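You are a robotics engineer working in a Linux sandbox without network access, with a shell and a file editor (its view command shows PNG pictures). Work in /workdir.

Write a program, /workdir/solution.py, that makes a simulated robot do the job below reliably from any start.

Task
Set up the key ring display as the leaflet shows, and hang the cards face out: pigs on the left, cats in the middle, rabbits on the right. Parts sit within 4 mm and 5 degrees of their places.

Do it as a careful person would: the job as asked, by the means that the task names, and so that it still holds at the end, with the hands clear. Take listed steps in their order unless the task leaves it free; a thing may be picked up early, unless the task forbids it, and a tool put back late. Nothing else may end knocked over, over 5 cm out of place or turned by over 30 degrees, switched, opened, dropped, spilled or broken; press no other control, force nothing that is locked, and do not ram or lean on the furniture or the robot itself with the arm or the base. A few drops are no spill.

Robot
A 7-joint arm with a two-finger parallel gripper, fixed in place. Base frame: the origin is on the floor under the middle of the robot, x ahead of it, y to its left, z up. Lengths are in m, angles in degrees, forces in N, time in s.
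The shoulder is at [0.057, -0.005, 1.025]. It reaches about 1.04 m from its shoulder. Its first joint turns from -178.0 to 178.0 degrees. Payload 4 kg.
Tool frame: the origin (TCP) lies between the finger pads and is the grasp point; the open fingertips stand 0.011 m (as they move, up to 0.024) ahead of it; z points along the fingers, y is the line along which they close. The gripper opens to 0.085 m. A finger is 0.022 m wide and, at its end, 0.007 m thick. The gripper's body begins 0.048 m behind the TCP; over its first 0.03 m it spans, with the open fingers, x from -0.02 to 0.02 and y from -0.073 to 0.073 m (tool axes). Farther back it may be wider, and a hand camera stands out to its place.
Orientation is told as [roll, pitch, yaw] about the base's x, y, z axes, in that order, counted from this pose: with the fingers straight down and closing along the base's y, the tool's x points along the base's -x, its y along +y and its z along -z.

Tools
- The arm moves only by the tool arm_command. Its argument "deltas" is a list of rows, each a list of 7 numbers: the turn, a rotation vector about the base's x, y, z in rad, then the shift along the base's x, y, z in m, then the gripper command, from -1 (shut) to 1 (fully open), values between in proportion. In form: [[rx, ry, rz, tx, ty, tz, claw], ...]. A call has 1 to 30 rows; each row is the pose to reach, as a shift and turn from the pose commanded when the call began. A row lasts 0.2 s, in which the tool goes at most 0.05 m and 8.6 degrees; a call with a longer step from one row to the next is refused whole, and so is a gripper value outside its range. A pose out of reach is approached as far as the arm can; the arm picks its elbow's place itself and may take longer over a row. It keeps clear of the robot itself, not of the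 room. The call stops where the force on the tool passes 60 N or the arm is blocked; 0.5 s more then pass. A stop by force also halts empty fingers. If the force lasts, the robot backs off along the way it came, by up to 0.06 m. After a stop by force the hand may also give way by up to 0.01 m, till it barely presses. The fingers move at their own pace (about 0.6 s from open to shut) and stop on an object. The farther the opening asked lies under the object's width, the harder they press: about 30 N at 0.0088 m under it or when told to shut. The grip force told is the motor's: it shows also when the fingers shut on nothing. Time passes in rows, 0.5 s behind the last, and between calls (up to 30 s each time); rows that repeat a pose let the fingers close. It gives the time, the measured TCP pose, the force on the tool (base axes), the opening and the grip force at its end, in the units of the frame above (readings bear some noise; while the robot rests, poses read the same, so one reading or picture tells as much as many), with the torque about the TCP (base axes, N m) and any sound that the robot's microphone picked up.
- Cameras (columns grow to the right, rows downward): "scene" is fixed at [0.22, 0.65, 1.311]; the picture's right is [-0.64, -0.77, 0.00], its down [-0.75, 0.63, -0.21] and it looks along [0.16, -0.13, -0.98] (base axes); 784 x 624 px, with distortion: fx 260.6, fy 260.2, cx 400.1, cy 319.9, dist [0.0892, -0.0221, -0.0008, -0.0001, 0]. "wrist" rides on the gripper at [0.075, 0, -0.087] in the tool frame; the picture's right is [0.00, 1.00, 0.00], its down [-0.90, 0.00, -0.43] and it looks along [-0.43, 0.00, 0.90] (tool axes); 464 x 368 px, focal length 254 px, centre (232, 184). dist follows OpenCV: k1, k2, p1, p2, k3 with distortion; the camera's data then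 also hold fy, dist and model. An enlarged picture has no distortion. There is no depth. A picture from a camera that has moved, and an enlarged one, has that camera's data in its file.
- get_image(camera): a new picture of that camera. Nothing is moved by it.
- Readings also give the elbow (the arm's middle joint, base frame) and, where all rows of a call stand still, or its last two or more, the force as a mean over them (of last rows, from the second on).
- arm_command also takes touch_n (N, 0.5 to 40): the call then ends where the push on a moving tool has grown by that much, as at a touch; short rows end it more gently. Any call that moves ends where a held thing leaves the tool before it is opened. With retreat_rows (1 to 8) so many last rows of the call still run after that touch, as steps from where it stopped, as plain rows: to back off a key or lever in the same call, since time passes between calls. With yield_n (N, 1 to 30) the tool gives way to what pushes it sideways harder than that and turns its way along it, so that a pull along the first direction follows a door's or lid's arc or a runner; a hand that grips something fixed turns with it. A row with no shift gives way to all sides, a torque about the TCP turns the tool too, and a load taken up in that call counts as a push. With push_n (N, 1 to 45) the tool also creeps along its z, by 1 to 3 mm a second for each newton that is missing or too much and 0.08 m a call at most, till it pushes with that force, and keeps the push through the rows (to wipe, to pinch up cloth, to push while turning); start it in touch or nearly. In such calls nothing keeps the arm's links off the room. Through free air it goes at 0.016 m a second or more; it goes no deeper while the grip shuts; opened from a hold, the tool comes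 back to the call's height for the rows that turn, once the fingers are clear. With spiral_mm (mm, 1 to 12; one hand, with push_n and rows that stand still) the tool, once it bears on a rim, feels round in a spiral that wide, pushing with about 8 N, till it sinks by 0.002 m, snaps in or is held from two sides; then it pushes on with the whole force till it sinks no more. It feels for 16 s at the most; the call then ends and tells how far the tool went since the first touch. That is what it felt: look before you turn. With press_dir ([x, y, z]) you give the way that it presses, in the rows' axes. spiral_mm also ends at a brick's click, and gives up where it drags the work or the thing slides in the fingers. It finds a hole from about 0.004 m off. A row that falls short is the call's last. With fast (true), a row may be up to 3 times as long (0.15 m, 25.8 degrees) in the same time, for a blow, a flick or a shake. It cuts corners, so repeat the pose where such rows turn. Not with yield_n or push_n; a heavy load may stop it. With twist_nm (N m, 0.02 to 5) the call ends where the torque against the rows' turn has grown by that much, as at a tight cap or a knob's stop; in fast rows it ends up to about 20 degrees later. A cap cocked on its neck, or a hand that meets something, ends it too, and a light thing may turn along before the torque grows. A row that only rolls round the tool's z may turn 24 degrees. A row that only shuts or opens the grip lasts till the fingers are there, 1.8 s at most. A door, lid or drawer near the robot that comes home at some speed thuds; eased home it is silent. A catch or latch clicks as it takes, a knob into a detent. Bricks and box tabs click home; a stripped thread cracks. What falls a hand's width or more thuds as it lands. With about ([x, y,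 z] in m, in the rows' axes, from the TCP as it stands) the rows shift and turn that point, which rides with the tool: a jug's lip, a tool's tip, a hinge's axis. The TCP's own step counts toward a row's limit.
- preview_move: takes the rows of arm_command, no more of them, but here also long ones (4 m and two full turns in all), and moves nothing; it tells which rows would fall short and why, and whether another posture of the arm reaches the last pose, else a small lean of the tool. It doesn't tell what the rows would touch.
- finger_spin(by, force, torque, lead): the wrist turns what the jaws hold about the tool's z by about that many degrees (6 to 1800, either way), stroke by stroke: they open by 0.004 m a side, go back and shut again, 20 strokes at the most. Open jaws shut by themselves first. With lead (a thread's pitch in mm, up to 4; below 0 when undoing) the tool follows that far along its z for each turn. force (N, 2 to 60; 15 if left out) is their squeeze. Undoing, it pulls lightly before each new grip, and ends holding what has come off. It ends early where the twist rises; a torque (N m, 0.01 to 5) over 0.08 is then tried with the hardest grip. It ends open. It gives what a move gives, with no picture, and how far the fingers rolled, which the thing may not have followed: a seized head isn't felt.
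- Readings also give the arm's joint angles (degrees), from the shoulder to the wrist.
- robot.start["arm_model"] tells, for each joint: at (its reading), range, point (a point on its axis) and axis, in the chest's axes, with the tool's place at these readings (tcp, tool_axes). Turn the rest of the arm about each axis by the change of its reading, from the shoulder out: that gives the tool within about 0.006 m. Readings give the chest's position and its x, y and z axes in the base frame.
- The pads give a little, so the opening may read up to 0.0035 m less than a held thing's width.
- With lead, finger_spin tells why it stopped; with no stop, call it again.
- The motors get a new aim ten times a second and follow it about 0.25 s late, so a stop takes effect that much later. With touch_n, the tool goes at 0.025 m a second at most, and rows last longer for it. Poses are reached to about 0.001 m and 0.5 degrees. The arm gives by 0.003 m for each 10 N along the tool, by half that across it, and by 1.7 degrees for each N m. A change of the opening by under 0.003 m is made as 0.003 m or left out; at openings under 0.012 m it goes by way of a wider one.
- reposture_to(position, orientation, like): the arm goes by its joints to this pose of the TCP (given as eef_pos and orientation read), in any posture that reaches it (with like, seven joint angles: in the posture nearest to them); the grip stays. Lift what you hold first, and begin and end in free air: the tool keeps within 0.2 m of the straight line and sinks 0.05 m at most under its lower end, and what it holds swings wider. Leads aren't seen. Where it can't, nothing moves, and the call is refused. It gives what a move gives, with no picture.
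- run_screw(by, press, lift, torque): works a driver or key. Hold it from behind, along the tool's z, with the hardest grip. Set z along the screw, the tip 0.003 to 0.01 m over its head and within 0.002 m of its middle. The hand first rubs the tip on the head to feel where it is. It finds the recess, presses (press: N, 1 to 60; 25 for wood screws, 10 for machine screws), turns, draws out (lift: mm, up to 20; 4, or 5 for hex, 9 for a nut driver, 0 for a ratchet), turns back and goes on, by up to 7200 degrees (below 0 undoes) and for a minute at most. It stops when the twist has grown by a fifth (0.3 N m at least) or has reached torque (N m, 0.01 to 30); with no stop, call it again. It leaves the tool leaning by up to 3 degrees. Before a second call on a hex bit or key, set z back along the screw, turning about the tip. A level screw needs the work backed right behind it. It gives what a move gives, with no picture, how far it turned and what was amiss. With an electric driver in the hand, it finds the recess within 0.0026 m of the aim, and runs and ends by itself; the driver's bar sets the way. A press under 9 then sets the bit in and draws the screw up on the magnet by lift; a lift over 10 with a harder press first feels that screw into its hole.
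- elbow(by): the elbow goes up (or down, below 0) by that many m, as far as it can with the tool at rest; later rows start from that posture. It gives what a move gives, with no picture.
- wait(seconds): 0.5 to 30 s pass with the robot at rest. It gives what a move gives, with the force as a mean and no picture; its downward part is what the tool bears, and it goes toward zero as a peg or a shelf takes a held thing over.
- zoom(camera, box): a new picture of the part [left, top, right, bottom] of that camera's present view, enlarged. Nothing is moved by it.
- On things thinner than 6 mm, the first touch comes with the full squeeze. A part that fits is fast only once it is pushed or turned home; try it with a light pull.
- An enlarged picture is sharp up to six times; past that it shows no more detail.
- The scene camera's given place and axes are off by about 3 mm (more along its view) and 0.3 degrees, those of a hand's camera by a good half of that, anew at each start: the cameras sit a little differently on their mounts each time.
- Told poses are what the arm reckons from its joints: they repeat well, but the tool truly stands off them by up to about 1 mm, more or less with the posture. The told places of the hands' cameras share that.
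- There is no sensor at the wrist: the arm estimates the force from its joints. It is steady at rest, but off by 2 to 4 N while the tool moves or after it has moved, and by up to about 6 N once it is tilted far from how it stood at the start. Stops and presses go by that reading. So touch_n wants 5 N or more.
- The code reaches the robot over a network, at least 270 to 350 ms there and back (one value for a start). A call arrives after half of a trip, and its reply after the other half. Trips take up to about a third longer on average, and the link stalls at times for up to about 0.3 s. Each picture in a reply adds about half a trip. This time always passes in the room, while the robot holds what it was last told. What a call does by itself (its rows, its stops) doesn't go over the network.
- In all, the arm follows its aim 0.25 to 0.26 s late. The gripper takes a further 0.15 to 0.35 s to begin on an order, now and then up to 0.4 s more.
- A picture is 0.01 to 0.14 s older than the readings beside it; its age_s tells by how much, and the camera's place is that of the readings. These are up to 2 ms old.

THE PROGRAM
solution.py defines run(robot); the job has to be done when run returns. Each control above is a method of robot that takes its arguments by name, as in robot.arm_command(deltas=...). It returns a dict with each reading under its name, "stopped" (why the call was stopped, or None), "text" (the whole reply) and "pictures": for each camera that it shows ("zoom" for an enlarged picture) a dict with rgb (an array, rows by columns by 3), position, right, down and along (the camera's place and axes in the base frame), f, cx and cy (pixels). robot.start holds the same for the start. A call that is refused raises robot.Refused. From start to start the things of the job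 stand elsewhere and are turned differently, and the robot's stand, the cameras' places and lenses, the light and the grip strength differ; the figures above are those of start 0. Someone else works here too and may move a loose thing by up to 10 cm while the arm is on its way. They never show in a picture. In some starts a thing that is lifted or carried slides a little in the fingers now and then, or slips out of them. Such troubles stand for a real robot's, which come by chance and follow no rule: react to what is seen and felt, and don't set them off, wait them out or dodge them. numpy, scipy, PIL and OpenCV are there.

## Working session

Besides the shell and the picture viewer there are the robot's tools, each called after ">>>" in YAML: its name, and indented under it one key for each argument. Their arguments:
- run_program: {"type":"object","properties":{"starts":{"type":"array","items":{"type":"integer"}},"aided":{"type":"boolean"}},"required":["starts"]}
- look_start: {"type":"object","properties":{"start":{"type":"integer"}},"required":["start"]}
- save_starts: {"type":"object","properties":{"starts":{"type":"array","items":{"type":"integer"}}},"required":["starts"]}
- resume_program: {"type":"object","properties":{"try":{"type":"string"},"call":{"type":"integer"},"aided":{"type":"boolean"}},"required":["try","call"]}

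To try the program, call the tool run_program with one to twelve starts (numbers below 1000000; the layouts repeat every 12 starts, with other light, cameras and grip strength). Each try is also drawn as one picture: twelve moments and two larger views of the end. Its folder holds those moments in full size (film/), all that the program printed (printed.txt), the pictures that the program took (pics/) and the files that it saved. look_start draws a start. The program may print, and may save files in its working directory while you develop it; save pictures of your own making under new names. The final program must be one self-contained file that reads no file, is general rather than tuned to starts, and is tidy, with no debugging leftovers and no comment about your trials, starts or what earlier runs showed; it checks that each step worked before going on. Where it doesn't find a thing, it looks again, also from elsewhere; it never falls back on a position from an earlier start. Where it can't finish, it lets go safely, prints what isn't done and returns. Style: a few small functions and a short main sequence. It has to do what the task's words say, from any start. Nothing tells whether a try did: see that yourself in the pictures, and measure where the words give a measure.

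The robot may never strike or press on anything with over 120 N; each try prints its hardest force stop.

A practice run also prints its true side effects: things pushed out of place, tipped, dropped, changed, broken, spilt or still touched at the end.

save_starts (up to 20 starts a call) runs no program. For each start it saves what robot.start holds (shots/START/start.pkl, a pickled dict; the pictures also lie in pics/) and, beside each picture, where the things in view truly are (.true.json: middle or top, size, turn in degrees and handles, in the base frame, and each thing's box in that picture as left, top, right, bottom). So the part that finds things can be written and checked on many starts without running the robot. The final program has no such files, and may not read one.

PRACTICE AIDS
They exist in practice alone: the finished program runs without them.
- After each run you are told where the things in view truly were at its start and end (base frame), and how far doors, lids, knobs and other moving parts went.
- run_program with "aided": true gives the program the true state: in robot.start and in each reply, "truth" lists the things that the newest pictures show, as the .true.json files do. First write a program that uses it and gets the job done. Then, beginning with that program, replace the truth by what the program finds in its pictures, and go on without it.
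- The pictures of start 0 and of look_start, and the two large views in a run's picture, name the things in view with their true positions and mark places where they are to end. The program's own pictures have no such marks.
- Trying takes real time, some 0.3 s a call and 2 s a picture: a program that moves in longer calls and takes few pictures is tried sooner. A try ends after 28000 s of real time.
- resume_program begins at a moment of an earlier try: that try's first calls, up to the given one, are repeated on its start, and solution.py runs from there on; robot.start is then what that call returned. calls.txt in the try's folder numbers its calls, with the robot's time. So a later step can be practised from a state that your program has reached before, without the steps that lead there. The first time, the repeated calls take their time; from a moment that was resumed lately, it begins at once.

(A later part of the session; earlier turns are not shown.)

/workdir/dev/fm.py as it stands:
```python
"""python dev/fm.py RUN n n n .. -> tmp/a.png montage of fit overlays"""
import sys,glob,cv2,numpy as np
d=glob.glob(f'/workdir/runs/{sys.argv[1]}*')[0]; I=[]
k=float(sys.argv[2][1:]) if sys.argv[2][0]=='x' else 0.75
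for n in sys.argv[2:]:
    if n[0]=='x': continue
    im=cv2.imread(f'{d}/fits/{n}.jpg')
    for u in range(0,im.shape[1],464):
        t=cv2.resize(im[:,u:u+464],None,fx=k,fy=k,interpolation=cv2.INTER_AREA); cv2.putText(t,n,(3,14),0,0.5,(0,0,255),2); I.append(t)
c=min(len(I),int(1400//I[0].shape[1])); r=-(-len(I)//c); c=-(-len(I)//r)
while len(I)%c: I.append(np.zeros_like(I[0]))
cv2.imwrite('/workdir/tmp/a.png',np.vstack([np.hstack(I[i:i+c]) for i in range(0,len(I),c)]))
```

```bash
cd /workdir && awk '$1>=885 && $1<=1065' runs/068_start40/log.txt | cut -c1-170 | head -130; awk '$1>=960 && $1<=992' runs/068_start40/moves.txt | cut -c1-200
```

```text
885 2047s fit#451 peg [0.51 2.6] [3.9 -0.5 0] [-0.1 -1.1 2.6] ERR [-1.1 -1.9 1]
887 2050s fit#452 plinth [0.76 0.89] [0.3 -0.3 0] [0.5 0.4 0.3] ERR [-1.1 0.6 1.1]
887 2050s fit#453 plinth [0.73 0.89] [-0.2 -0.2 -0.2] [0.8 0 0] ERR [-0.6 0.5 0.8]
888 2051s fit#454 peg [0.52 1.4] [2.1 -0.5 0] [-0.1 -0.5 1.4] ERR [-1 -0.6 1.5]
889 2054s PEGS [-8.5 85] 86 [-9.9 85] 87 [-10.6 85] 86 [-7.8 170] 84 [-7.8 170] 83 [-8.5 170] 83
889 2054s carry_out step18 yellow card
889 2056s pick yellow card[365 171 0] x[1 0 0] z[0 1 -0.2] grip46@[0 -1 -22] z[0 1 0.3] x[0 -0.3 1] 
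895 2072s fit#455 yellow card [0.96 1] [0.6 -0.8 0.2] [0.7 1.2 0.6] ERR [0 0.4 -5.8]
897 2074s fit#456 yellow card [0.92 1] [0 0.4 0] [-0.1 -0.1 0.1] ERR [0 0.3 -5.7]
900 2080s grasp -> True w46.0 g10
902 2085s fit#457 yellow card [0.91 1] [0.4 0.2 1.1] [-0.3 0.6 0.6] ERR [-0.4 0.9 0.5]
902 2088s put rest yellow card[-175 -104 1] x[0 -1 0] z[1 0 0] 
907 2143s fit#458 yellow card [0.92 1] [0.1 -0.2 -0.1] [0 0 0.2] ERR [-0.7 1 0.1]
909 2147s release left 0.2
910 2153s insert 0.0 -> True 
910 2153s inspect yellow card[-175 -104 1] x[0 -1 0] z[1 0 0] 
912 2156s fit#459 yellow card [0.95 1] [-0.3 -0.2 -0.4] [0.5 -0.1 0.2] ERR [-0.1 0.8 -5.6]
912 2156s pick yellow card[-175 -104 1] x[0 -1 0] z[1 0 0] grip46@[0 -6 6] z[0 0.7 -0.7] x[0 0.7 0.7] 
919 2169s fit#460 yellow card [0.92 0.97] [0.3 -0.1 -0.2] [0.7 -0.3 -0.6] ERR [0.6 1.1 -6.2]
921 2172s fit#461 yellow card [0.9 0.97] [0 0 0] [-0.1 0.2 -0.1] ERR [0.4 1.1 -6.3]
924 2183s grasp -> True w46.0 g12
926 2189s fit#462 yellow card [0.92 1] [0.2 -0.1 0] [-0.5 -0.1 -0.2] ERR [0.5 0.5 -0.2]
926 2189s put step18 yellow card[-1 37 158] x[1 0 0] z[0 -0.1 1] 
931 2201s fit#463 yellow card [0.92 1] [0 0.1 0] [0 0 0.2] ERR [-0.4 0.5 0.5]
932 2202s fit#464 plinth [0.69 1] [0.2 -0.1 0] [0.9 0.5 0.1] ERR [-0.7 0.9 0.9]
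932 2203s fit#465 plinth [0.71 1] [0.4 0 0.2] [0.6 -0.1 2.6] ERR [-0.6 0.3 3.4]
936 2209s fit#466 peg [0.71 0.86] [-0.3 0.9 0.2] [0.4 -1.5 0] ERR [-0.6 -1.4 3.4]
936 2209s fit#467 peg [0.76 0.71] [3.1 -2.8 0.7] [1.6 -0.4 -0.9] ERR [-0.6 0.3 2.5]
936 2210s fit#468 peg [0.81 0.88] [2.8 -3.6 -1.9] [3.4 0.2 -2.9] ERR [-0.6 0.6 1.1]
936 2210s fit#469 peg [0.82 0.88] [0.6 -3.9 -12.3] [3 1 -3] ERR [-0.5 0.6 0.7]
938 2213s fit#470 yellow card [0.89 1] [-0.1 0 0] [0 0 0.1] ERR [-0.5 0.7 -0.4]
940 2216s fit#471 plinth [0.71 1] [-0.2 -0.2 -0.4] [0.2 -0.3 0.8] ERR [0.5 -0.4 4.1]
940 2216s fit#472 plinth [0.64 1] [0.8 0.5 -0.1] [-1 2.1 -0.6] ERR [-2 0.4 2.7]
942 2220s fit#473 plinth [0.75 1] [-0.2 -0.2 0.1] [0.9 -0.3 0] ERR [0.5 0 4.2]
942 2220s fit#474 plinth [0.73 0.87] [0 -0.1 0.2] [0.9 0 0] ERR [0.4 0.2 4.1]
942 2220s push left 15.9 yield 0.3
943 2222s fit#475 yellow card [0.9 1] [0 0 0] [0 0 -0.2] ERR [-0.2 1.1 0]
946 2227s release left 0.1
947 2231s insert 0.0 -> True 
948 2232s fit#476 plinth [0.57 0.98] [0.1 -0.2 0.1] [0.6 0.2 0.1] ERR [0.1 0.5 4.2]
948 2233s fit#477 plinth [0.73 0.97] [0.4 -0.2 0.3] [0.6 1 -3.5] ERR [-0.5 1 0.6]
949 2234s fit#478 yellow card [0.91 0.92] [-0.4 0.4 0.2] [0.6 -1.4 -0.1] ERR [-0.9 7.8 0.8]
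953 2243s fit#479 plinth [0.75 0.84] [0.3 -0.1 -0.2] [-0.4 0.9 0] ERR [-1.1 0.5 0.6]
953 2243s fit#480 plinth [0.74 0.84] [0.3 -0.1 -0.1] [-0.3 0.9 0] ERR [-1.1 0.5 0.6]
954 2244s fit#481 peg [0.53 2.8] [4.2 0 0] [0 -1.2 2.8] ERR [-1.3 0.1 1.6]
955 2246s fit#482 peg [0.53 3.6] [5.4 1.5 0.1] [0.4 -1.6 3.5] ERR [-1.1 0.3 1.3]
956 2247s fit#483 peg [0.45 2.4] [3.6 2.5 0.1] [0.7 -1 2.4] ERR [-1.1 -0.2 0.7]
957 2248s fit#484 peg [0.52 0.4] [0.6 4 0] [0.9 -0.1 0.4] ERR [-2.4 0.4 0.4]
958 2249s fit#485 peg [0.6 0.2] [0.3 4 0] [0.9 -0.1 0.2] ERR [-2 -0.4 0.4]
960 2252s fit#486 plinth [0.77 0.88] [0.2 -0.1 0.1] [0.2 0.7 -0.2] ERR [-1.1 0.7 0.3]
960 2252s fit#487 plinth [0.77 0.88] [0.2 0 0.1] [0.2 0.8 -0.3] ERR [-1.1 0.7 0.2]
961 2254s fit#488 peg [0.56 3.4] [5.1 0 0] [0 -1.5 3.3] ERR [-1.5 -0.2 1]
962 2255s fit#489 peg [0.56 3.8] [5.7 3 0.1] [0.9 -1.7 3.7] ERR [-0.8 0.6 0.8]
963 2256s fit#490 peg [0.5 2.8] [4.2 2 0.1] [0.6 -1.2 2.7] ERR [-1.4 -0.1 0.2]
963 2256s reseat step8 peg
969 2268s fit#491 plinth [0.86 0.88] [0.2 -0.4 0] [-0.2 0.4 0] ERR [-1.4 0.6 0.1]
970 2269s fit#492 peg [0.54 3.4] [5.1 -0.5 0] [-0.1 -1.5 3.3] ERR [-2.2 -0.6 0.8]
973 2281s reseat step9 peg
977 2287s fit#493 plinth [0.81 0.94] [0.3 -0.3 0.2] [0.7 0.3 0.6] ERR [-1.2 0.6 0.5]
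978 2288s fit#494 peg [0.36 0.2] [0.3 -6 0] [-1.4 -0.1 0.1] ERR [-3.3 3.9 3.4]
981 2298s reseat step10 peg
984 2302s fit#495 plinth [0.77 0.87] [0.5 0.2 0.1] [0.2 0 -0.4] ERR [-1.1 0.1 0]
984 2302s fit#496 plinth [0.78 0.81] [0.4 0.1 0.1] [0.5 -0.3 -0.6] ERR [-0.6 0.2 -0.2]
985 2304s fit#497 peg [0.47 3.8] [5.7 -0.5 0] [-0.1 -1.7 3.7] ERR [-1.2 0.1 0.1]
990 2317s PEGS [-7.1 86] 85 [-12.7 82] 97 [-8.5 86] 84 [-9.2 169] 86 [-8.5 170] 85 [-7.8 170] 83
990 2317s carry_out step19 blue card
990 2320s pick blue card[331 -26 16] x[1 -0.2 0.1] z[-0.2 -0.9 0.2] grip46@[0 4 20] z[0 -0.9 -0.5] x[0 -0.5 0.9] 
995 2333s fit#498 blue card [0.94 1] [-1.1 0.9 -0.7] [0.1 0 0] ERR [268.7 -57.2 -55.5]
997 2336s fit#499 blue card [0.93 1] [-0.1 0 0] [0 -0.1 0] ERR [268.8 -57.2 -55.5]
1000 2341s grasp -> True w46.0 g13
1002 2345s fit#500 blue card [0.91 1] [-0.1 -0.4 -0.1] [-0.7 0 0.3] ERR [268.7 -58.4 -35.5]
1002 2347s put rest blue card[-175 -104 36] x[0 -1 0] z[0.3 0 1] 
1007 2362s fit#501 blue card [0.93 1] [0 0 0] [0 0 0.4] ERR [-243.3 -135.8 -8.4]
1009 2367s release left 0.1
1010 2372s insert 0.0 -> True 
1010 2372s inspect blue card[-149 -104 0] x[0 -1 0] z[1 0 0] 
1014 2379s fit#502 blue card [0.51 1] [0.2 0.4 -0.1] [0.4 -0.3 1.5] ERR [-210.2 -135.6 -70.1]
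1014 2379s fit#503 blue card [0.96 1] [0.1 -0.3 -0.1] [2.3 -2.2 1.4] ERR [-207.5 -135.6 -70.2]
1014 2380s pick blue card[-146 -104 2] x[0 -1 0] z[1 0 0] grip46@[0 -6 -22] z[0 0.7 -0.7] x[0 0.7 0.7] 
1019 2391s fit#504 blue card [0.47 1] [-0.9 -0.7 -0.1] [-0.1 0.6 -0.7] ERR [-208 -135.3 -70.9]
1019 2392s fit#505 blue card [0.92 1] [-0.1 0 -0.1] [0.9 -0.4 -0.9] ERR [-206.5 -135.3 -71.1]
1021 2394s fit#506 blue card [0.89 1] [0 -0.1 0] [0.2 -0.1 0.2] ERR [-206.4 -135.2 -70.9]
1024 2401s grasp -> True w46.0 g13
1026 2406s fit#507 blue card [0.9 1] [-0.1 -0.3 0] [-0.6 -0.1 0.5] ERR [-206.9 -136.8 -40.4]
1026 2406s put step19 blue card[62 36 157] x[1 0 0] z[0 -0.1 1] 
1028 2411s REFUSED reposture_to it found no way there; nothing moved
1031 2420s fit#508 blue card [0.92 1] [0 0 0] [0 0 0.2] ERR [-1.2 -50.8 93.4]
1032 2422s fit#509 plinth [0.63 1] [0.5 0.2 -0.3] [0.7 1.3 0.4] ERR [-0.5 1.4 -0.2]
1032 2422s fit#510 plinth [0.81 1] [0.5 0.1 -0.1] [1.2 1 1.1] ERR [0 1.4 0.5]
1037 2430s fit#511 peg [0.81 0.88] [-0.3 0.4 -2.5] [-0.6 0.2 0.1] ERR [-0.6 0.2 0.1]
1039 2433s fit#512 blue card [0.92 1] [0 0 0] [0 0 0] ERR [-1.4 -33.3 91.5]
1041 2435s fit#513 plinth [0.79 1] [0.4 0.1 -0.1] [-0.5 1 0.4] ERR [-0.1 1.1 0.5]
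1041 2435s fit#514 plinth [0.79 1] [0.4 0.1 -0.2] [-0.4 1 0.4] ERR [-0.1 1.1 0.5]
1043 2439s fit#515 plinth [0.78 0.81] [0.5 0 0.1] [0 1.3 0.4] ERR [0 1.4 0.4]
1043 2439s fit#516 plinth [0.75 0.79] [0.3 0 0.1] [0.7 0.5 1.8] ERR [1 1.3 1.9]
1043 2439s push left 17.3 yield 0.1
1044 2441s fit#517 blue card [0.91 1] [0 0 0] [0 0 -0.1] ERR [-1 -19.7 88.6]
1047 2449s release left -0.7
1048 2453s insert 0.0 -> True 
1049 2454s fit#518 plinth [0.72 0.91] [0.4 0.2 0] [-0.5 1.1 0.7] ERR [-0.2 0.8 0.6]
1049 2455s fit#519 plinth [0.67 0.91] [0.7 0.6 -0.3] [-1.6 2.4 1.7] ERR [-1.9 1 1.7]
1050 2456s fit#520 blue card [0.91 0.95] [-2.9 -1.9 2.2] [0.1 0 0.7] ERR [0.8 3.7 85.2]
1053 2460s fit#521 plinth [0.68 0.87] [0.5 0 0] [-0.2 1.3 0.8] ERR [-0.1 1.3 0.9]
1053 2460s fit#522 plinth [0.68 0.87] [0.6 0 0.1] [-0.3 1.4 0.8] ERR [-0.3 1.3 0.9]
1054 2461s fit#523 peg [0.43 0.2] [0.3 -2 0] [-0.5 -0.1 0.2] ERR [0.4 0.8 1.6]
1055 2462s fit#524 peg [0.17 6] [9 -1 -0.1] [-0.3 -3 5.8] ERR [-61.9 -4.7 -1.7]
1056 2464s fit#525 peg [0.6 -0.4] [-0.6 -1 0] [-0.2 0.1 -0.4] ERR [0.2 1.2 0.8]
1057 2465s fit#526 peg [0.51 2] [3 1.5 0] [0.4 -0.8 2] ERR [-0.1 0.3 1.1]
1058 2466s fit#527 peg [0.54 1.2] [1.8 1.5 0] [0.4 -0.4 1.2] ERR [-1.1 0.4 1.3]
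1059 2468s fit#528 peg [0.55 0.4] [0.6 -1.5 0] [-0.4 -0.1 0.4] ERR [-1.3 0.4 0.6]
1062 2471s fit#529 plinth [0.69 0.91] [0.5 0.2 0.1] [-0.4 1.4 0.3] ERR [-0.6 1.1 1]
1062 2471s fit#530 plinth [0.69 0.91] [0.8 0.3 -0.1] [-0.9 2.1 1.3] ERR [-1.5 1.3 2]
1063 2473s fit#531 peg [0.08 5.2] [7.8 -6 -0.4] [-1.9 -2.5 4.9] ERR [59.9 -4.4 0.8]
1063 2473s TROUBLE Trouble('a peg is not in its hole') ['firm_pegs', 'looseness', 'gauge']
1064 2475s PEGS [-8.5 85] 85 [-8.5 86] 84 [-9.9 169] 87 [-9.2 169] 86 [-8.5 170] 84
1064 2475s look_over
964 arm 4 dt6.6 [0. 0. 0.] [270.6 412.1 983.4] [ 28.1  18.  -40.3] q [  7  16 -56 119   4  20  74] F [-0.5  1.5 -0.7] w15.1 
965 rep 0 dt1.8  [273.7 424.8 960.8] [ 28.3  20.9 -39.8] q [ 10  21 -53 120   5  15  74] F [-0.6  2.1 -0.8] w15.1 
966 rep 0 dt4.2  [210.2 445.8 872. ] [ 27.   32.  -77.1] q [ 62  28 -24 136 -49 -33  68] F [-2.1  2.1 -0.5] w15.1 
967 rep 0 dt3.4  [242.8 439.5 825.5] [ 53.4  29.8 -77.9] q [ 84  51 -18 134 -65 -73  58] F [-1.2  2.2  0.1] w15.1 
968 rep 0 dt2.0  [223.6 485.5 879. ] [ 61.2  37.7 -75.3] q [ 90  49 -17 127 -70 -78  58] F [-1.2  2.7 -0.2] w15.1 
971 arm 5 dt4.1 [ 27.7  17.6 -22.3] [251.7 503.4 856.6] [ 61.2  37.7 -75.3] q [ 87  53 -15 124 -65 -76  57] F [-0.8  2.9  0. ] w15.1 
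972 arm 4 dt2.1 [0. 0. 0.] [251.5 502.9 857.9] [ 61.5  37.8 -75.2] q [ 87  53 -15 124 -65 -77  57] F [-0.5  2.3  1.1] w8.4 
973 arm 17 dt4.9 [-50.9 -31.7  31.4] [200.4 471.2 888.5] [ 61.   38.1 -75.6] q [ 93  48 -19 129 -75 -80  57] F [-0.9  2.7 -0.3] w15.1 
974 arm 4 dt2.0 [0. 0. 0.] [200.8 471.4 888.3] [ 61.   38.1 -75.6] q [ 93  48 -19 129 -75 -80  57] F [-0.9  2.7 -0.2] w15.1 
975 rep 0 dt2.5  [246.8 452.2 895.2] [ 52.9  29.8 -90.2] q [ 84  41 -22 122 -88 -71  77] F [-0.7  3.6 -0.1] w15.1 
976 arm 2 dt1.5 [18.5  3.2 -6.9] [265.1 455.1 888.3] [ 52.8  29.4 -90.7] q [ 82  42 -21 121 -86 -69  78] F [-1.5  2.7 -0.4] w15.1 
979 arm 6 dt4.2 [ 29.5  13.7 -24.5] [294.6 468.9 863.7] [ 52.3  29.4 -90.5] q [ 78  46 -19 120 -80 -66  76] F [-1.7  2.7 -0.6] w15.1 
980 arm 4 dt2.3 [0. 0. 0.] [295.1 469.  864.2] [ 52.5  29.6 -90.5] q [ 78  46 -18 120 -80 -67  76] F [-1.   1.1  0. ] w8.4 
981 arm 15 dt4.5 [-52.8 -22.3  39.2] [241.3 447.1 903.2] [ 52.9  29.5 -90.1] q [ 84  40 -23 122 -89 -71  78] F [-0.6  1.7 -0.6] w15.1 
982 arm 4 dt2.3 [0. 0. 0.] [241.6 447.1 903.2] [ 52.9  29.4 -90.1] q [ 84  40 -23 122 -89 -71  78] F [-0.6  1.7 -0.5] w15.1 
983 rep 0 dt2.4  [304.7 414.2 882.3] [ 63.5  18.7 -82.8] q [ 94  44   0 128 -81 -63  77] F [-1.2  3.6 -0.2] w15.1 
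986 arm 6 dt4.6 [ 32.5   5.4 -25.5] [337.6 418.4 856.7] [ 63.3  18.4 -82.7] q [ 90  49   2 127 -74 -62  74] F [-1.3  2.1  0.6] w15.1 
987 arm 1 dt1.4 [-0.6  1.6 -0.4] [336.5 420.8 856.3] [ 63.3  18.4 -82.6] q [ 90  49   2 127 -74 -62  74] F [-0.9  2.3  0.3] w15.1 
988 arm 4 dt2.3 [0. 0. 0.] [336.4 420.6 857.5] [ 63.7  18.6 -82.8] q [ 90  49   2 127 -75 -62  74] F [-0.6  1.2  2.9] w8.9 
989 arm 17 dt4.7 [-56.  -15.   35.4] [280.6 405.5 892.3] [ 63.2  18.8 -81.9] q [ 98  42  -1 130 -84 -64  78] F [-0.9  3.2 -0.3] w15.1 
991 arm 4 dt6.9 [0. 0. 0.] [280.8 405.6 892.2] [ 63.2  18.8 -81.9] q [ 98  42  -1 130 -84 -64  78] F [-0.9  3.2 -0.3] w53.2 
992 rep 0 dt3.2  [449.3 225.2 914.9] [ 68.4  -6.6 -98.9] q [ 68  41  -2 134 -82 -69 102] F [-0.5  2.2 -0.1] w53.2 
```

```bash
cd /workdir && awk '($1>=1150 && $1<=1236) || ($1>=1451 && $1<=1470) || ($1>=1568 && $1<=1583) || ($1>=1659 && $1<=1671)' runs/068_start40/log.txt | grep -v -E "fit#[0-9]+ (peg|plinth|post|panel|header|[a-z]+ card|rack|leaflet|[a-z]+ block)" | cut -c1-190; awk '($1>=1451 && $1<=1470)' runs/068_start40/moves.txt | cut -c1-200; cat src/e_kit.py | grep -n -i -A8 "def finial\|FINIAL ="
```

```text
1150 2658s fit#591 finial [0.72 0.89] [-0.1 -0.1 0] [-0.5 0.2 0] 
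1150 2659s fit#592 finial [0.8 0.91] [-41.7 42.9 2.7] [-0.7 0.3 0] 
1150 2659s fit#593 finial [0.76 0.86] [-0.3 -0.4 0.4] [-0.4 0 0.1] 
1150 2659s fit#594 finial [0.79 0.95] [-0.1 0 -0.3] [-0.4 0.5 0.3] 
1150 2659s fit#595 finial [0.8 0.9] [0 0 -0.1] [-0.2 -0.3 0.3] 
1150 2659s fit#596 finial [0.82 0.96] [0 -0.1 0.1] [-0.2 0.1 0.5] 
1150 2659s examine finial[-166 69 7] x[0 -1 0] z[-1 0 0.1] -> finial[-166 66 10] x[0 -1 0.3] z[-1 0.1 0] 
1150 2659s missing [] undone [6, 12]
1150 2659s carry_out step6 finial
1150 2659s free step6 finial[-115 60 241] x[1 0 0] z[0 0 1]
1150 2659s shove finial[-166 66 10] x[0 -1 0.3] z[-1 0.1 0]
1150 2660s TROUBLE Trouble("the finial can't be reached") ['carry_out', 'free']
1151 2662s PEGS [-8.5 85] 85 [-8.5 86] 84 [-9.9 169] 87 [-9.2 169] 86 [-8.5 170] 84
1151 2662s look_over
1209 2766s fit#621 finial [0.9 0.93] [0 0 -0.4] [-1.2 -0.9 -0.1] 
1212 2771s recall 
1212 2778s missing [] undone [6, 12]
1212 2778s carry_out step6 finial
1212 2778s free step6 finial[-114 60 241] x[1 0 0] z[0 0 1]
1212 2778s shove finial[-166 66 10] x[0 -1 0.3] z[-1 0.1 0]
1218 2796s arm_command 19 F [0.2 1.1 0.8] w0.0 STOP in row 18: the force on the tool cha 
1219 2799s arm_command 7 F [0.1 1.8 -0.2] w0.0 STOP in row 5: the force on the tool chan 
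1230 2828s fit#626 finial [0.64 0.88] [0 0 -0.1] [0.1 0.4 -0.9] 
1230 2829s fit#627 finial [0.64 0.9] [-39.9 47.6 -1.5] [0.2 0.4 -1.3] 
1230 2829s fit#628 finial [0.64 0.88] [0.3 0.4 -0.3] [0.3 0.2 -0.2] 
1230 2829s fit#629 finial [0.75 0.88] [0 -0.3 0.4] [-0.5 0.2 0.2] 
1230 2829s fit#630 finial [0.71 0.91] [-0.2 -0.2 0] [0.1 -0.2 0.3] 
1230 2829s fit#631 finial [0.63 0.87] [0 0 0.2] [-0.2 0 -0.1] 
1230 2829s examine finial[-166 26 10] x[0 -1 0.3] z[-1 0.1 0] -> finial[-165 54 12] x[0.1 -1 0] z[-1 -0.1 0.1] 
1230 2832s pick finial[-165 54 12] x[0.1 -1 0] z[-1 -0.1 0.1] grip21@[-6 0 -2] z[-1 0 -0.3] x[-0.3 0 1] 
1235 2844s fit#632 finial [0.91 0.94] [-2.5 -3 -1.4] [-1.9 1.9 -0.3] 
1235 2844s free step6 finial[-114 60 241] x[1 0 0] z[0 0 1]
1235 2844s shove finial[-168 54 12] x[0 -1 0] z[-1 0 0.1]
1451 3397s missing ['peg'] undone [6, 11, 12, 14, 17, 18]
1451 3397s carry_out step6 finial
1451 3399s pick finial[-163 53 12] x[-0.2 -0.9 0.3] z[-1 0.3 0.1] grip21@[-6 0 -2] z[-1 0 -0.3] x[-0.3 0 1] 
1458 3410s fit#752 finial [0.82 0.85] [-0.7 -0.6 -0.8] [-1.5 1.2 0.8] 
1458 3412s pick finial[-165 53 12] x[-0.3 -0.9 0.3] z[-1 0.3 0.1] grip21@[-6 0 -2] z[-1 0 -0.3] x[-0.3 0 1] 
1462 3419s fit#753 finial [0.84 0.8] [-0.1 0.1 -0.1] [0.1 0.4 0.3] 
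1464 3422s fit#754 finial [0.81 0.79] [0.2 0.4 0] [0 0 0] 
1466 3426s arm_command 8 F [1.2 -0.8 0.8] w28.3 STOP in row 6: the force on the tool chan 
1467 3428s arm_command 9 F [1.6 0.2 0.9] w28.3 STOP in row 5: the force on the tool chan 
1468 3432s TROUBLE Trouble('the finial could not be taken') ['carry_out', 'bring', 'pick']
1470 3436s PEGS [-9.9 85] 86 [-11.3 169] 89
1470 3436s look_over
1568 3701s examine peg[-143 98 39] x[-1 0 0] z[0 1 0] -> GONE ERR [-83.6 58.8 -15.6]
1568 3703s missing ['peg'] undone [6, 11, 12, 14, 15, 17, 18]
1568 3703s carry_out step6 finial
1568 3705s pick finial[-165 54 13] x[-0.3 -0.9 0.3] z[-1 0.3 0.1] grip21@[-6 0 -2] z[-1 0 -0.3] x[-0.3 0 1] 
1575 3717s fit#782 finial [0.84 0.8] [-0.4 -0.2 0.2] [0 0 0.3] 
1577 3719s fit#783 finial [0.8 0.79] [0.7 0.4 -0.1] [0.1 -0.1 -0.3] 
1577 3720s fit#784 finial [0.8 0.79] [0.7 0.5 -0.1] [0.1 -0.1 -0.3] 
1579 3724s arm_command 8 F [0 0.2 2.1] w28.3 STOP in row 6: the force on the tool chan 
1580 3726s arm_command 9 F [-0.3 0.3 1.6] w28.3 STOP in row 4: the force on the tool chan 
1581 3729s TROUBLE Trouble('the finial could not be taken') ['carry_out', 'bring', 'pick']
1583 3734s PEGS [-9.9 85] 87 [-12 168] 90
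1583 3734s look_over
1659 3905s missing ['peg'] undone [6, 11, 12, 14, 15, 17, 18]
1659 3905s carry_out step6 finial
1659 3907s pick finial[-165 54 13] x[-0.3 -0.9 0.3] z[-1 0.3 0.1] grip21@[-6 0 -2] z[-1 0 -0.3] x[-0.3 0 1] 
1663 3915s fit#806 finial [0.84 0.82] [-0.7 -0.3 0.1] [-0.2 0.3 0.3] 
1665 3918s fit#807 finial [0.79 0.79] [0.1 0.4 -0.1] [0.1 0.1 -0.1] 
1665 3918s fit#808 finial [0.79 0.79] [0.1 0.4 -0.1] [0.1 0.1 -0.1] 
1667 3922s arm_command 7 F [1.3 -1.3 1.9] w28.1 STOP in row 5: the force on the tool chan 
1668 3926s arm_command 10 F [1.2 -1.3 1.8] w28.1 STOP in row 4: the force on the tool chan 
1669 3930s TROUBLE Trouble('the finial could not be taken') ['carry_out', 'bring', 'pick']
1671 3934s PEGS [-10.6 85] 87 [-12.7 167] 94
1671 3934s look_over
1452 arm 4 dt10.9 [0. 0. 0.] [767.9 230.6 942. ] [  -2.1   19.3 -154.7] q [  -2   65  -68   44 -120  -75  166] F [ 0.3  1.5 -0.7] w28.3 
1453 rep 0 dt4.9  [603.6 387.2 968.6] [ -41.5   34.9 -179.7] q [  -9   45  -54  101 -104   -6  101] F [0.8 1.6 0.2] w28.3 
1454 rep 0 dt3.9  [ 459.2  662.6 1008.8] [ -35.1   52.9 -130.4] q [ 28  49 -31  76 -53  25  69] F [0.5 1.9 0.5] w28.3 
1455 rep 0 dt3.9  [296.1 710.  926. ] [  6.9  20.7 -73. ] q [65 53 -9 50  0 57 36] F [-0.1  1.1 -1. ] w28.3 
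1456 rep 0 dt2.2  [190.1 675.8 852.2] [ 16.5  -2.7 -64.7] q [86 58  0 52 17 66 24] F [ 0.4  0.8 -0.6] w28.3 
1457 rep 0 dt1.5  [194.9 615.2 843.2] [ 13.5 -10.6 -64.2] q [86 56  0 58 18 70 25] F [0.9 1.1 0. ] w28.3 
1459 arm 4 dt4.5 [0. 0. 0.] [196.1 614.7 842.8] [ 13.5 -10.8 -64.3] q [86 56  0 58 18 70 25] F [ 1.   0.5 -0.1] w28.3 
1460 rep 0 dt2.6  [187.3 631.7 860.6] [ -1.6 -12.2 -61.1] q [81 67 -2 28  8 96 37] F [1.5 0.9 0.4] w28.3 
1461 arm 3 dt1.9 [ 25.6  -4.1 -15.2] [212.8 627.3 844.7] [ -1.9 -11.9 -61.1] q [79 68 -2 30  8 93 39] F [ 1.3  0.8 -0.3] w28.3 
1463 arm 2 dt2.4 [  3.9  -7.8 -40.1] [216.8 619.4 805.3] [ -1.9 -11.9 -61.1] q [78 68 -2 37  8 86 38] F [ 1.6  0.6 -0.6] w28.3 
1465 arm 1 dt2.3 [ 0.  -0.2  0.4] [216.8 619.6 804.8] [ -1.9 -11.9 -61.1] q [78 68 -2 37  8 86 38] F [ 1.8  0.9 -0.4] w28.3 
1466 arm 8 dt2.3 [  1.7  -5.4 -27.5] [217.8 617.2 793.8] [ -2.5 -11.9 -61.3] q [78 68 -3 37  8 85 38] F [ 1.2 -0.8  0.8] w28.3 stopped in row 6: the force on the tool changed by as much as was asked; 
1467 arm 9 dt2.0 [  0.7  -3.  -16.5] [217.7 617.3 794. ] [ -2.  -11.3 -61.4] q [78 67 -3 39  8 84 38] F [1.6 0.2 0.9] w28.3 stopped in row 5: the force on the tool changed by as much as was asked; the
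1468 arm 12 dt3.9 [-4.4 13.2 68.6] [212.6 630.5 861.9] [ -1.6 -11.7 -61.4] q [79 67 -3 27  8 96 39] F [ 1.1  0.2 -1.1] w53.6 
1469 arm 10 dt3.1 [-28.9  -1.4  27.6] [183.9 630.2 890. ] [ -1.6 -11.6 -61.4] q [81 65 -3 26  8 99 37] F [ 0.4  1.  -1. ] w53.6 
75:def finial():
76-    egg = [(10.6 * np.sin(a), -14.2 * np.cos(a)) for a in np.radians(np.arange(20, 181, 16))]
77-    shape = Shape("finial", 3).turned([(0, -21), (4, -21), (4, -13)], "").bare(box(50, 50, 50))
78-    shape.turned(egg, "white", rounded=True).screened(box(12, 12, 16))
79-    return shape.solid(box(19, 19, (-13, 14)), box(7.6, 7.6, (-21, -13)), screen=False)
80-
81-
82-def peg():
83-    profile = [(0, -25), (2.7, -25), (3.94, -23), (3.94, 23), (2.7, 25), (0, 25)]
--
113:FINIAL = Kind(finial(), "white", 2, [EYE, turn(X, 84)], same=SPINS)
114-PEG = Kind(peg(), "dark wood", 6, [FRONT], same=products(HALF_TURNS[:2], SPINS), least=(0.5, 0.15, 0.01))
115-CARDS = [Kind(card(colour), colour, 2, FLAT * 2 + list(turn(X, np.array([30.0, 60, 120, -30, -60, -120]))), HALF_TURNS)
116-         for colour in ("pink", "yellow", "blue")]
117-
118-RACK_SLOTS = [(0, y) for y in (-55, 0, 55)]
119-CARD_SLOTS = list(itertools.product((-80, 0, 80), (-35, 35)))
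120-PEG_HOLES = list(itertools.product((-82.5, -27.5, 27.5, 82.5), (-27.5, 27.5)))
121-RACK = holder("rack", (230, 150, 20), RACK_SLOTS, (209, 18))
```

```bash
cd /workdir && cat src/b_kinematics.py | sed -n 30,101p; grep -n "def clearance" -A32 src/a_geometry.py
```

```text
@lru_cache
def hand_screens(width):
    """The parts of the hand that hide things from its camera."""
    w, tip = width / 2 / MM, fingertip(width) / MM
    knuckles = [box(39, (s * (0.8 * w + 2), s * (w + 35)), (-60, tip - 38)) for s in (-1, 1)]
    return np.concatenate([hand_boxes(width)[:4], knuckles, [box(39, 124, (-100, -53))]])


def links(joints):
    """Poses of the upper arm, the forearm and the tool for joint angles."""
    q = np.moveaxis(np.asarray(joints, float), -1, 0)
    upper = shift(SHOULDER) @ turn(Z, q[0]) @ turn(Y, q[1]) @ at(y=-11.8)
    fore = upper @ shift(Z * UPPER_ARM) @ turn(Z, -q[2]) @ turn(Y, q[3]) @ at(y=12.8)
    tool = fore @ shift(Z * FOREARM) @ turn(Z, -q[4]) @ turn(Y, q[5]) @ turn(Z, 180 - q[6]) @ shift(Z * HAND)
    return upper, fore, tool


def arm_boxes(joints):
    upper, fore, _ = links(joints)
    return np.stack([upper @ box(90, 110, (100, 460)), fore @ box(84, 96, (-40, 340))], -3)


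def postures(tools):
    """For each tool pose: joint angles for several places of the elbow, and how strained each is (inf: no reach)."""
    to_wrist = (origin(tools) - HAND * tools[:, :3, 2] - SHOULDER)[:, None]
    far = norm(to_wrist, axis=-1, keepdims=True)
    line = to_wrist / far
    foot = (UPPER_ARM ** 2 - FOREARM ** 2 + far ** 2) / (2 * far)
    up, swivel = unit(Z - line * line[..., 2:]), np.radians(SWIVELS)[:, None]
    radius = np.sqrt(np.maximum(UPPER_ARM ** 2 - foot ** 2, 0))
    elbow = unit(foot * line + radius * (np.cos(swivel) * up + np.sin(swivel) * np.cross(line, up)))
    side = np.where((elbow[..., :2] * line[..., :2]).sum(-1) < 0, -1, 1)
    q1, q2 = heading(elbow * side[..., None]), side * np.degrees(np.arccos(elbow[..., 2]))
    upper = (turn(Z, q1) @ turn(Y, q2))[..., :3, :3]
    fore = (unit(to_wrist - UPPER_ARM * elbow)[..., None, :] @ upper)[..., 0, :]
    q3, q4 = -heading(fore), np.degrees(np.arccos(np.clip(fore[..., 2], -1, 1)))
    wrist = np.swapaxes(upper @ (turn(Z, -q3) @ turn(Y, q4))[..., :3, :3], -1, -2) @ tools[:, None, :3, :3]
    q5, q6 = -heading(wrist[..., 2]), np.degrees(np.arccos(np.clip(wrist[..., 2, 2], -1, 1)))
    q = np.stack([q1, q2, q3, q4, q5, q6, heading(wrist[..., 2, :])], -1)
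    q = (np.concatenate([q, q * [1, 1, 1, 1, 1, -1, 1] + [0, 0, 0, 0, 180, 0, 180]], 1) + 180) % 360 - 180
    spare = JOINT_LIMITS - np.abs(q)
    strain = np.abs(q) @ [0, 0, 0.006, 0, 0.003, 0, 0.001] + 0.04 * np.maximum(15 - spare, 0).sum(-1)
    strain += np.maximum(far[..., 0] - 0.70, 0) / 0.02 + 0.02 * np.maximum(25 - np.hypot(q[..., 1], q[..., 5]), 0)
    return q, np.where((spare > 0).all(-1) & (far[..., 0] < 0.731), strain, np.inf)


def efforts(ways, obstacles=NO_BOXES):
    """For ways made of tool poses: the postures at their starts, and the cost of going the way from each."""
    joints, strain = postures(ways.reshape(-1, 4, 4))
    joints, strain = joints.reshape(*ways.shape[:2], -1, 7), strain.reshape(*ways.shape[:2], -1)
    jumps = np.abs(np.diff(joints, axis=1)).max((1, 3), initial=0)
    cost = strain.max(1) + 0.02 * np.maximum(jumps - 45, 0)
    bodies = arm_boxes(np.swapaxes(joints, 1, 2)[np.isfinite(cost)]).reshape(-1, 2 * ways.shape[1], 4, 4)
    room = clearance(bodies, np.concatenate([obstacles, STAND]), 0.02)
    cost[np.isfinite(cost)] += np.where(room < 0.01, np.inf, 50 * (0.02 - room))
    return joints[:, 0], cost


def swing(joints, others):
    """How wide the hand swings between postures: widest where the wrist flips over."""
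    return np.abs(joints - others) @ [0, 0, 0.003, 0, 0.004, 0.01, 0.001]


def reaching(tool, joints):
    """The joint angles near the given ones that reach this pose exactly."""
    for _ in range(3):
        tools = links(joints + np.eye(8, 7, -1))[2]
        slopes = step_between(tools[0], tools[1:]).T
        joints = joints + np.linalg.lstsq(slopes, step_between(tools[0], tool), rcond=0.01)[0]
    return joints


149:def clearance(bodies, obstacles, most=0.03, grace=0.0):
150-    """For each body (a row of boxes), its distance from the nearest obstacle, up to most. Each obstacle counts as
151-    farther off by its grace."""
152-    result = np.full(len(bodies), most)
153-    boxes = bodies.reshape(-1, 4, 4)[:, :3].transpose(1, 2, 0).astype(np.float32, order="C")
154-    reach = np.abs(boxes[:, :3]).sum(1) + most
155-    for obstacle, extra in zip(np.float32(obstacles), np.broadcast_to(grace, len(obstacles))):
156-        sides, middle, sizes = obstacle[:3, :3], obstacle[:3, 3:], norm(obstacle[:3, :3], axis=0)
157-        near = np.flatnonzero((np.abs(boxes[:, 3] - middle) < reach + np.abs(sides).sum(1, keepdims=True)).all(0))
158-        if len(near):
159-            local = boxes.take(near, 2)
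160-            local[:, 3] -= middle
161-            local = ((sides / sizes).T @ local.reshape(3, -1)).reshape(3, 4, -1)
162-            least = (np.abs(local[:, 3]) - np.abs(local[:, :3]).sum(1) - sizes[:, None]).max(0) + extra
163-            nearer = np.flatnonzero(least < result[near // bodies.shape[1]])
164-            if len(nearer):
165-                found = gaps(local.take(nearer, 2), sizes).astype(float) + extra
166-                np.minimum.at(result, near[nearer] // bodies.shape[1], found)
167-    return result
168-
169-
170-def entering(eye, ways, boxes):
171-    """After how many times its length each way from the eye first enters a box; inf where it misses all."""
172-    to_box = inv(boxes)
173-    start = np.float32(to_box[:, :3] @ np.append(eye, 1))[..., None]
174-    ways = np.float32(to_box[:, :3, :3]) @ np.float32(ways.T) + np.float32(1e-12)
175-    first, second = (-1 - start) / ways, (1 - start) / ways
176-    enter, leave = np.minimum(first, second).max(1), np.maximum(first, second).min(1)
177-    return np.where((enter > 0) & (enter < leave), enter, np.inf).min(0, initial=np.inf)
178-
179-
180-def hidden(eye, points, boxes):
181-    """Which points have a box between them and the eye."""
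```

```bash
cd /workdir && export OMP_NUM_THREADS=1 OPENBLAS_NUM_THREADS=1; python dev/fm.py 068_start40 591 621 632 752 754 784
```

```text
(no output)
```

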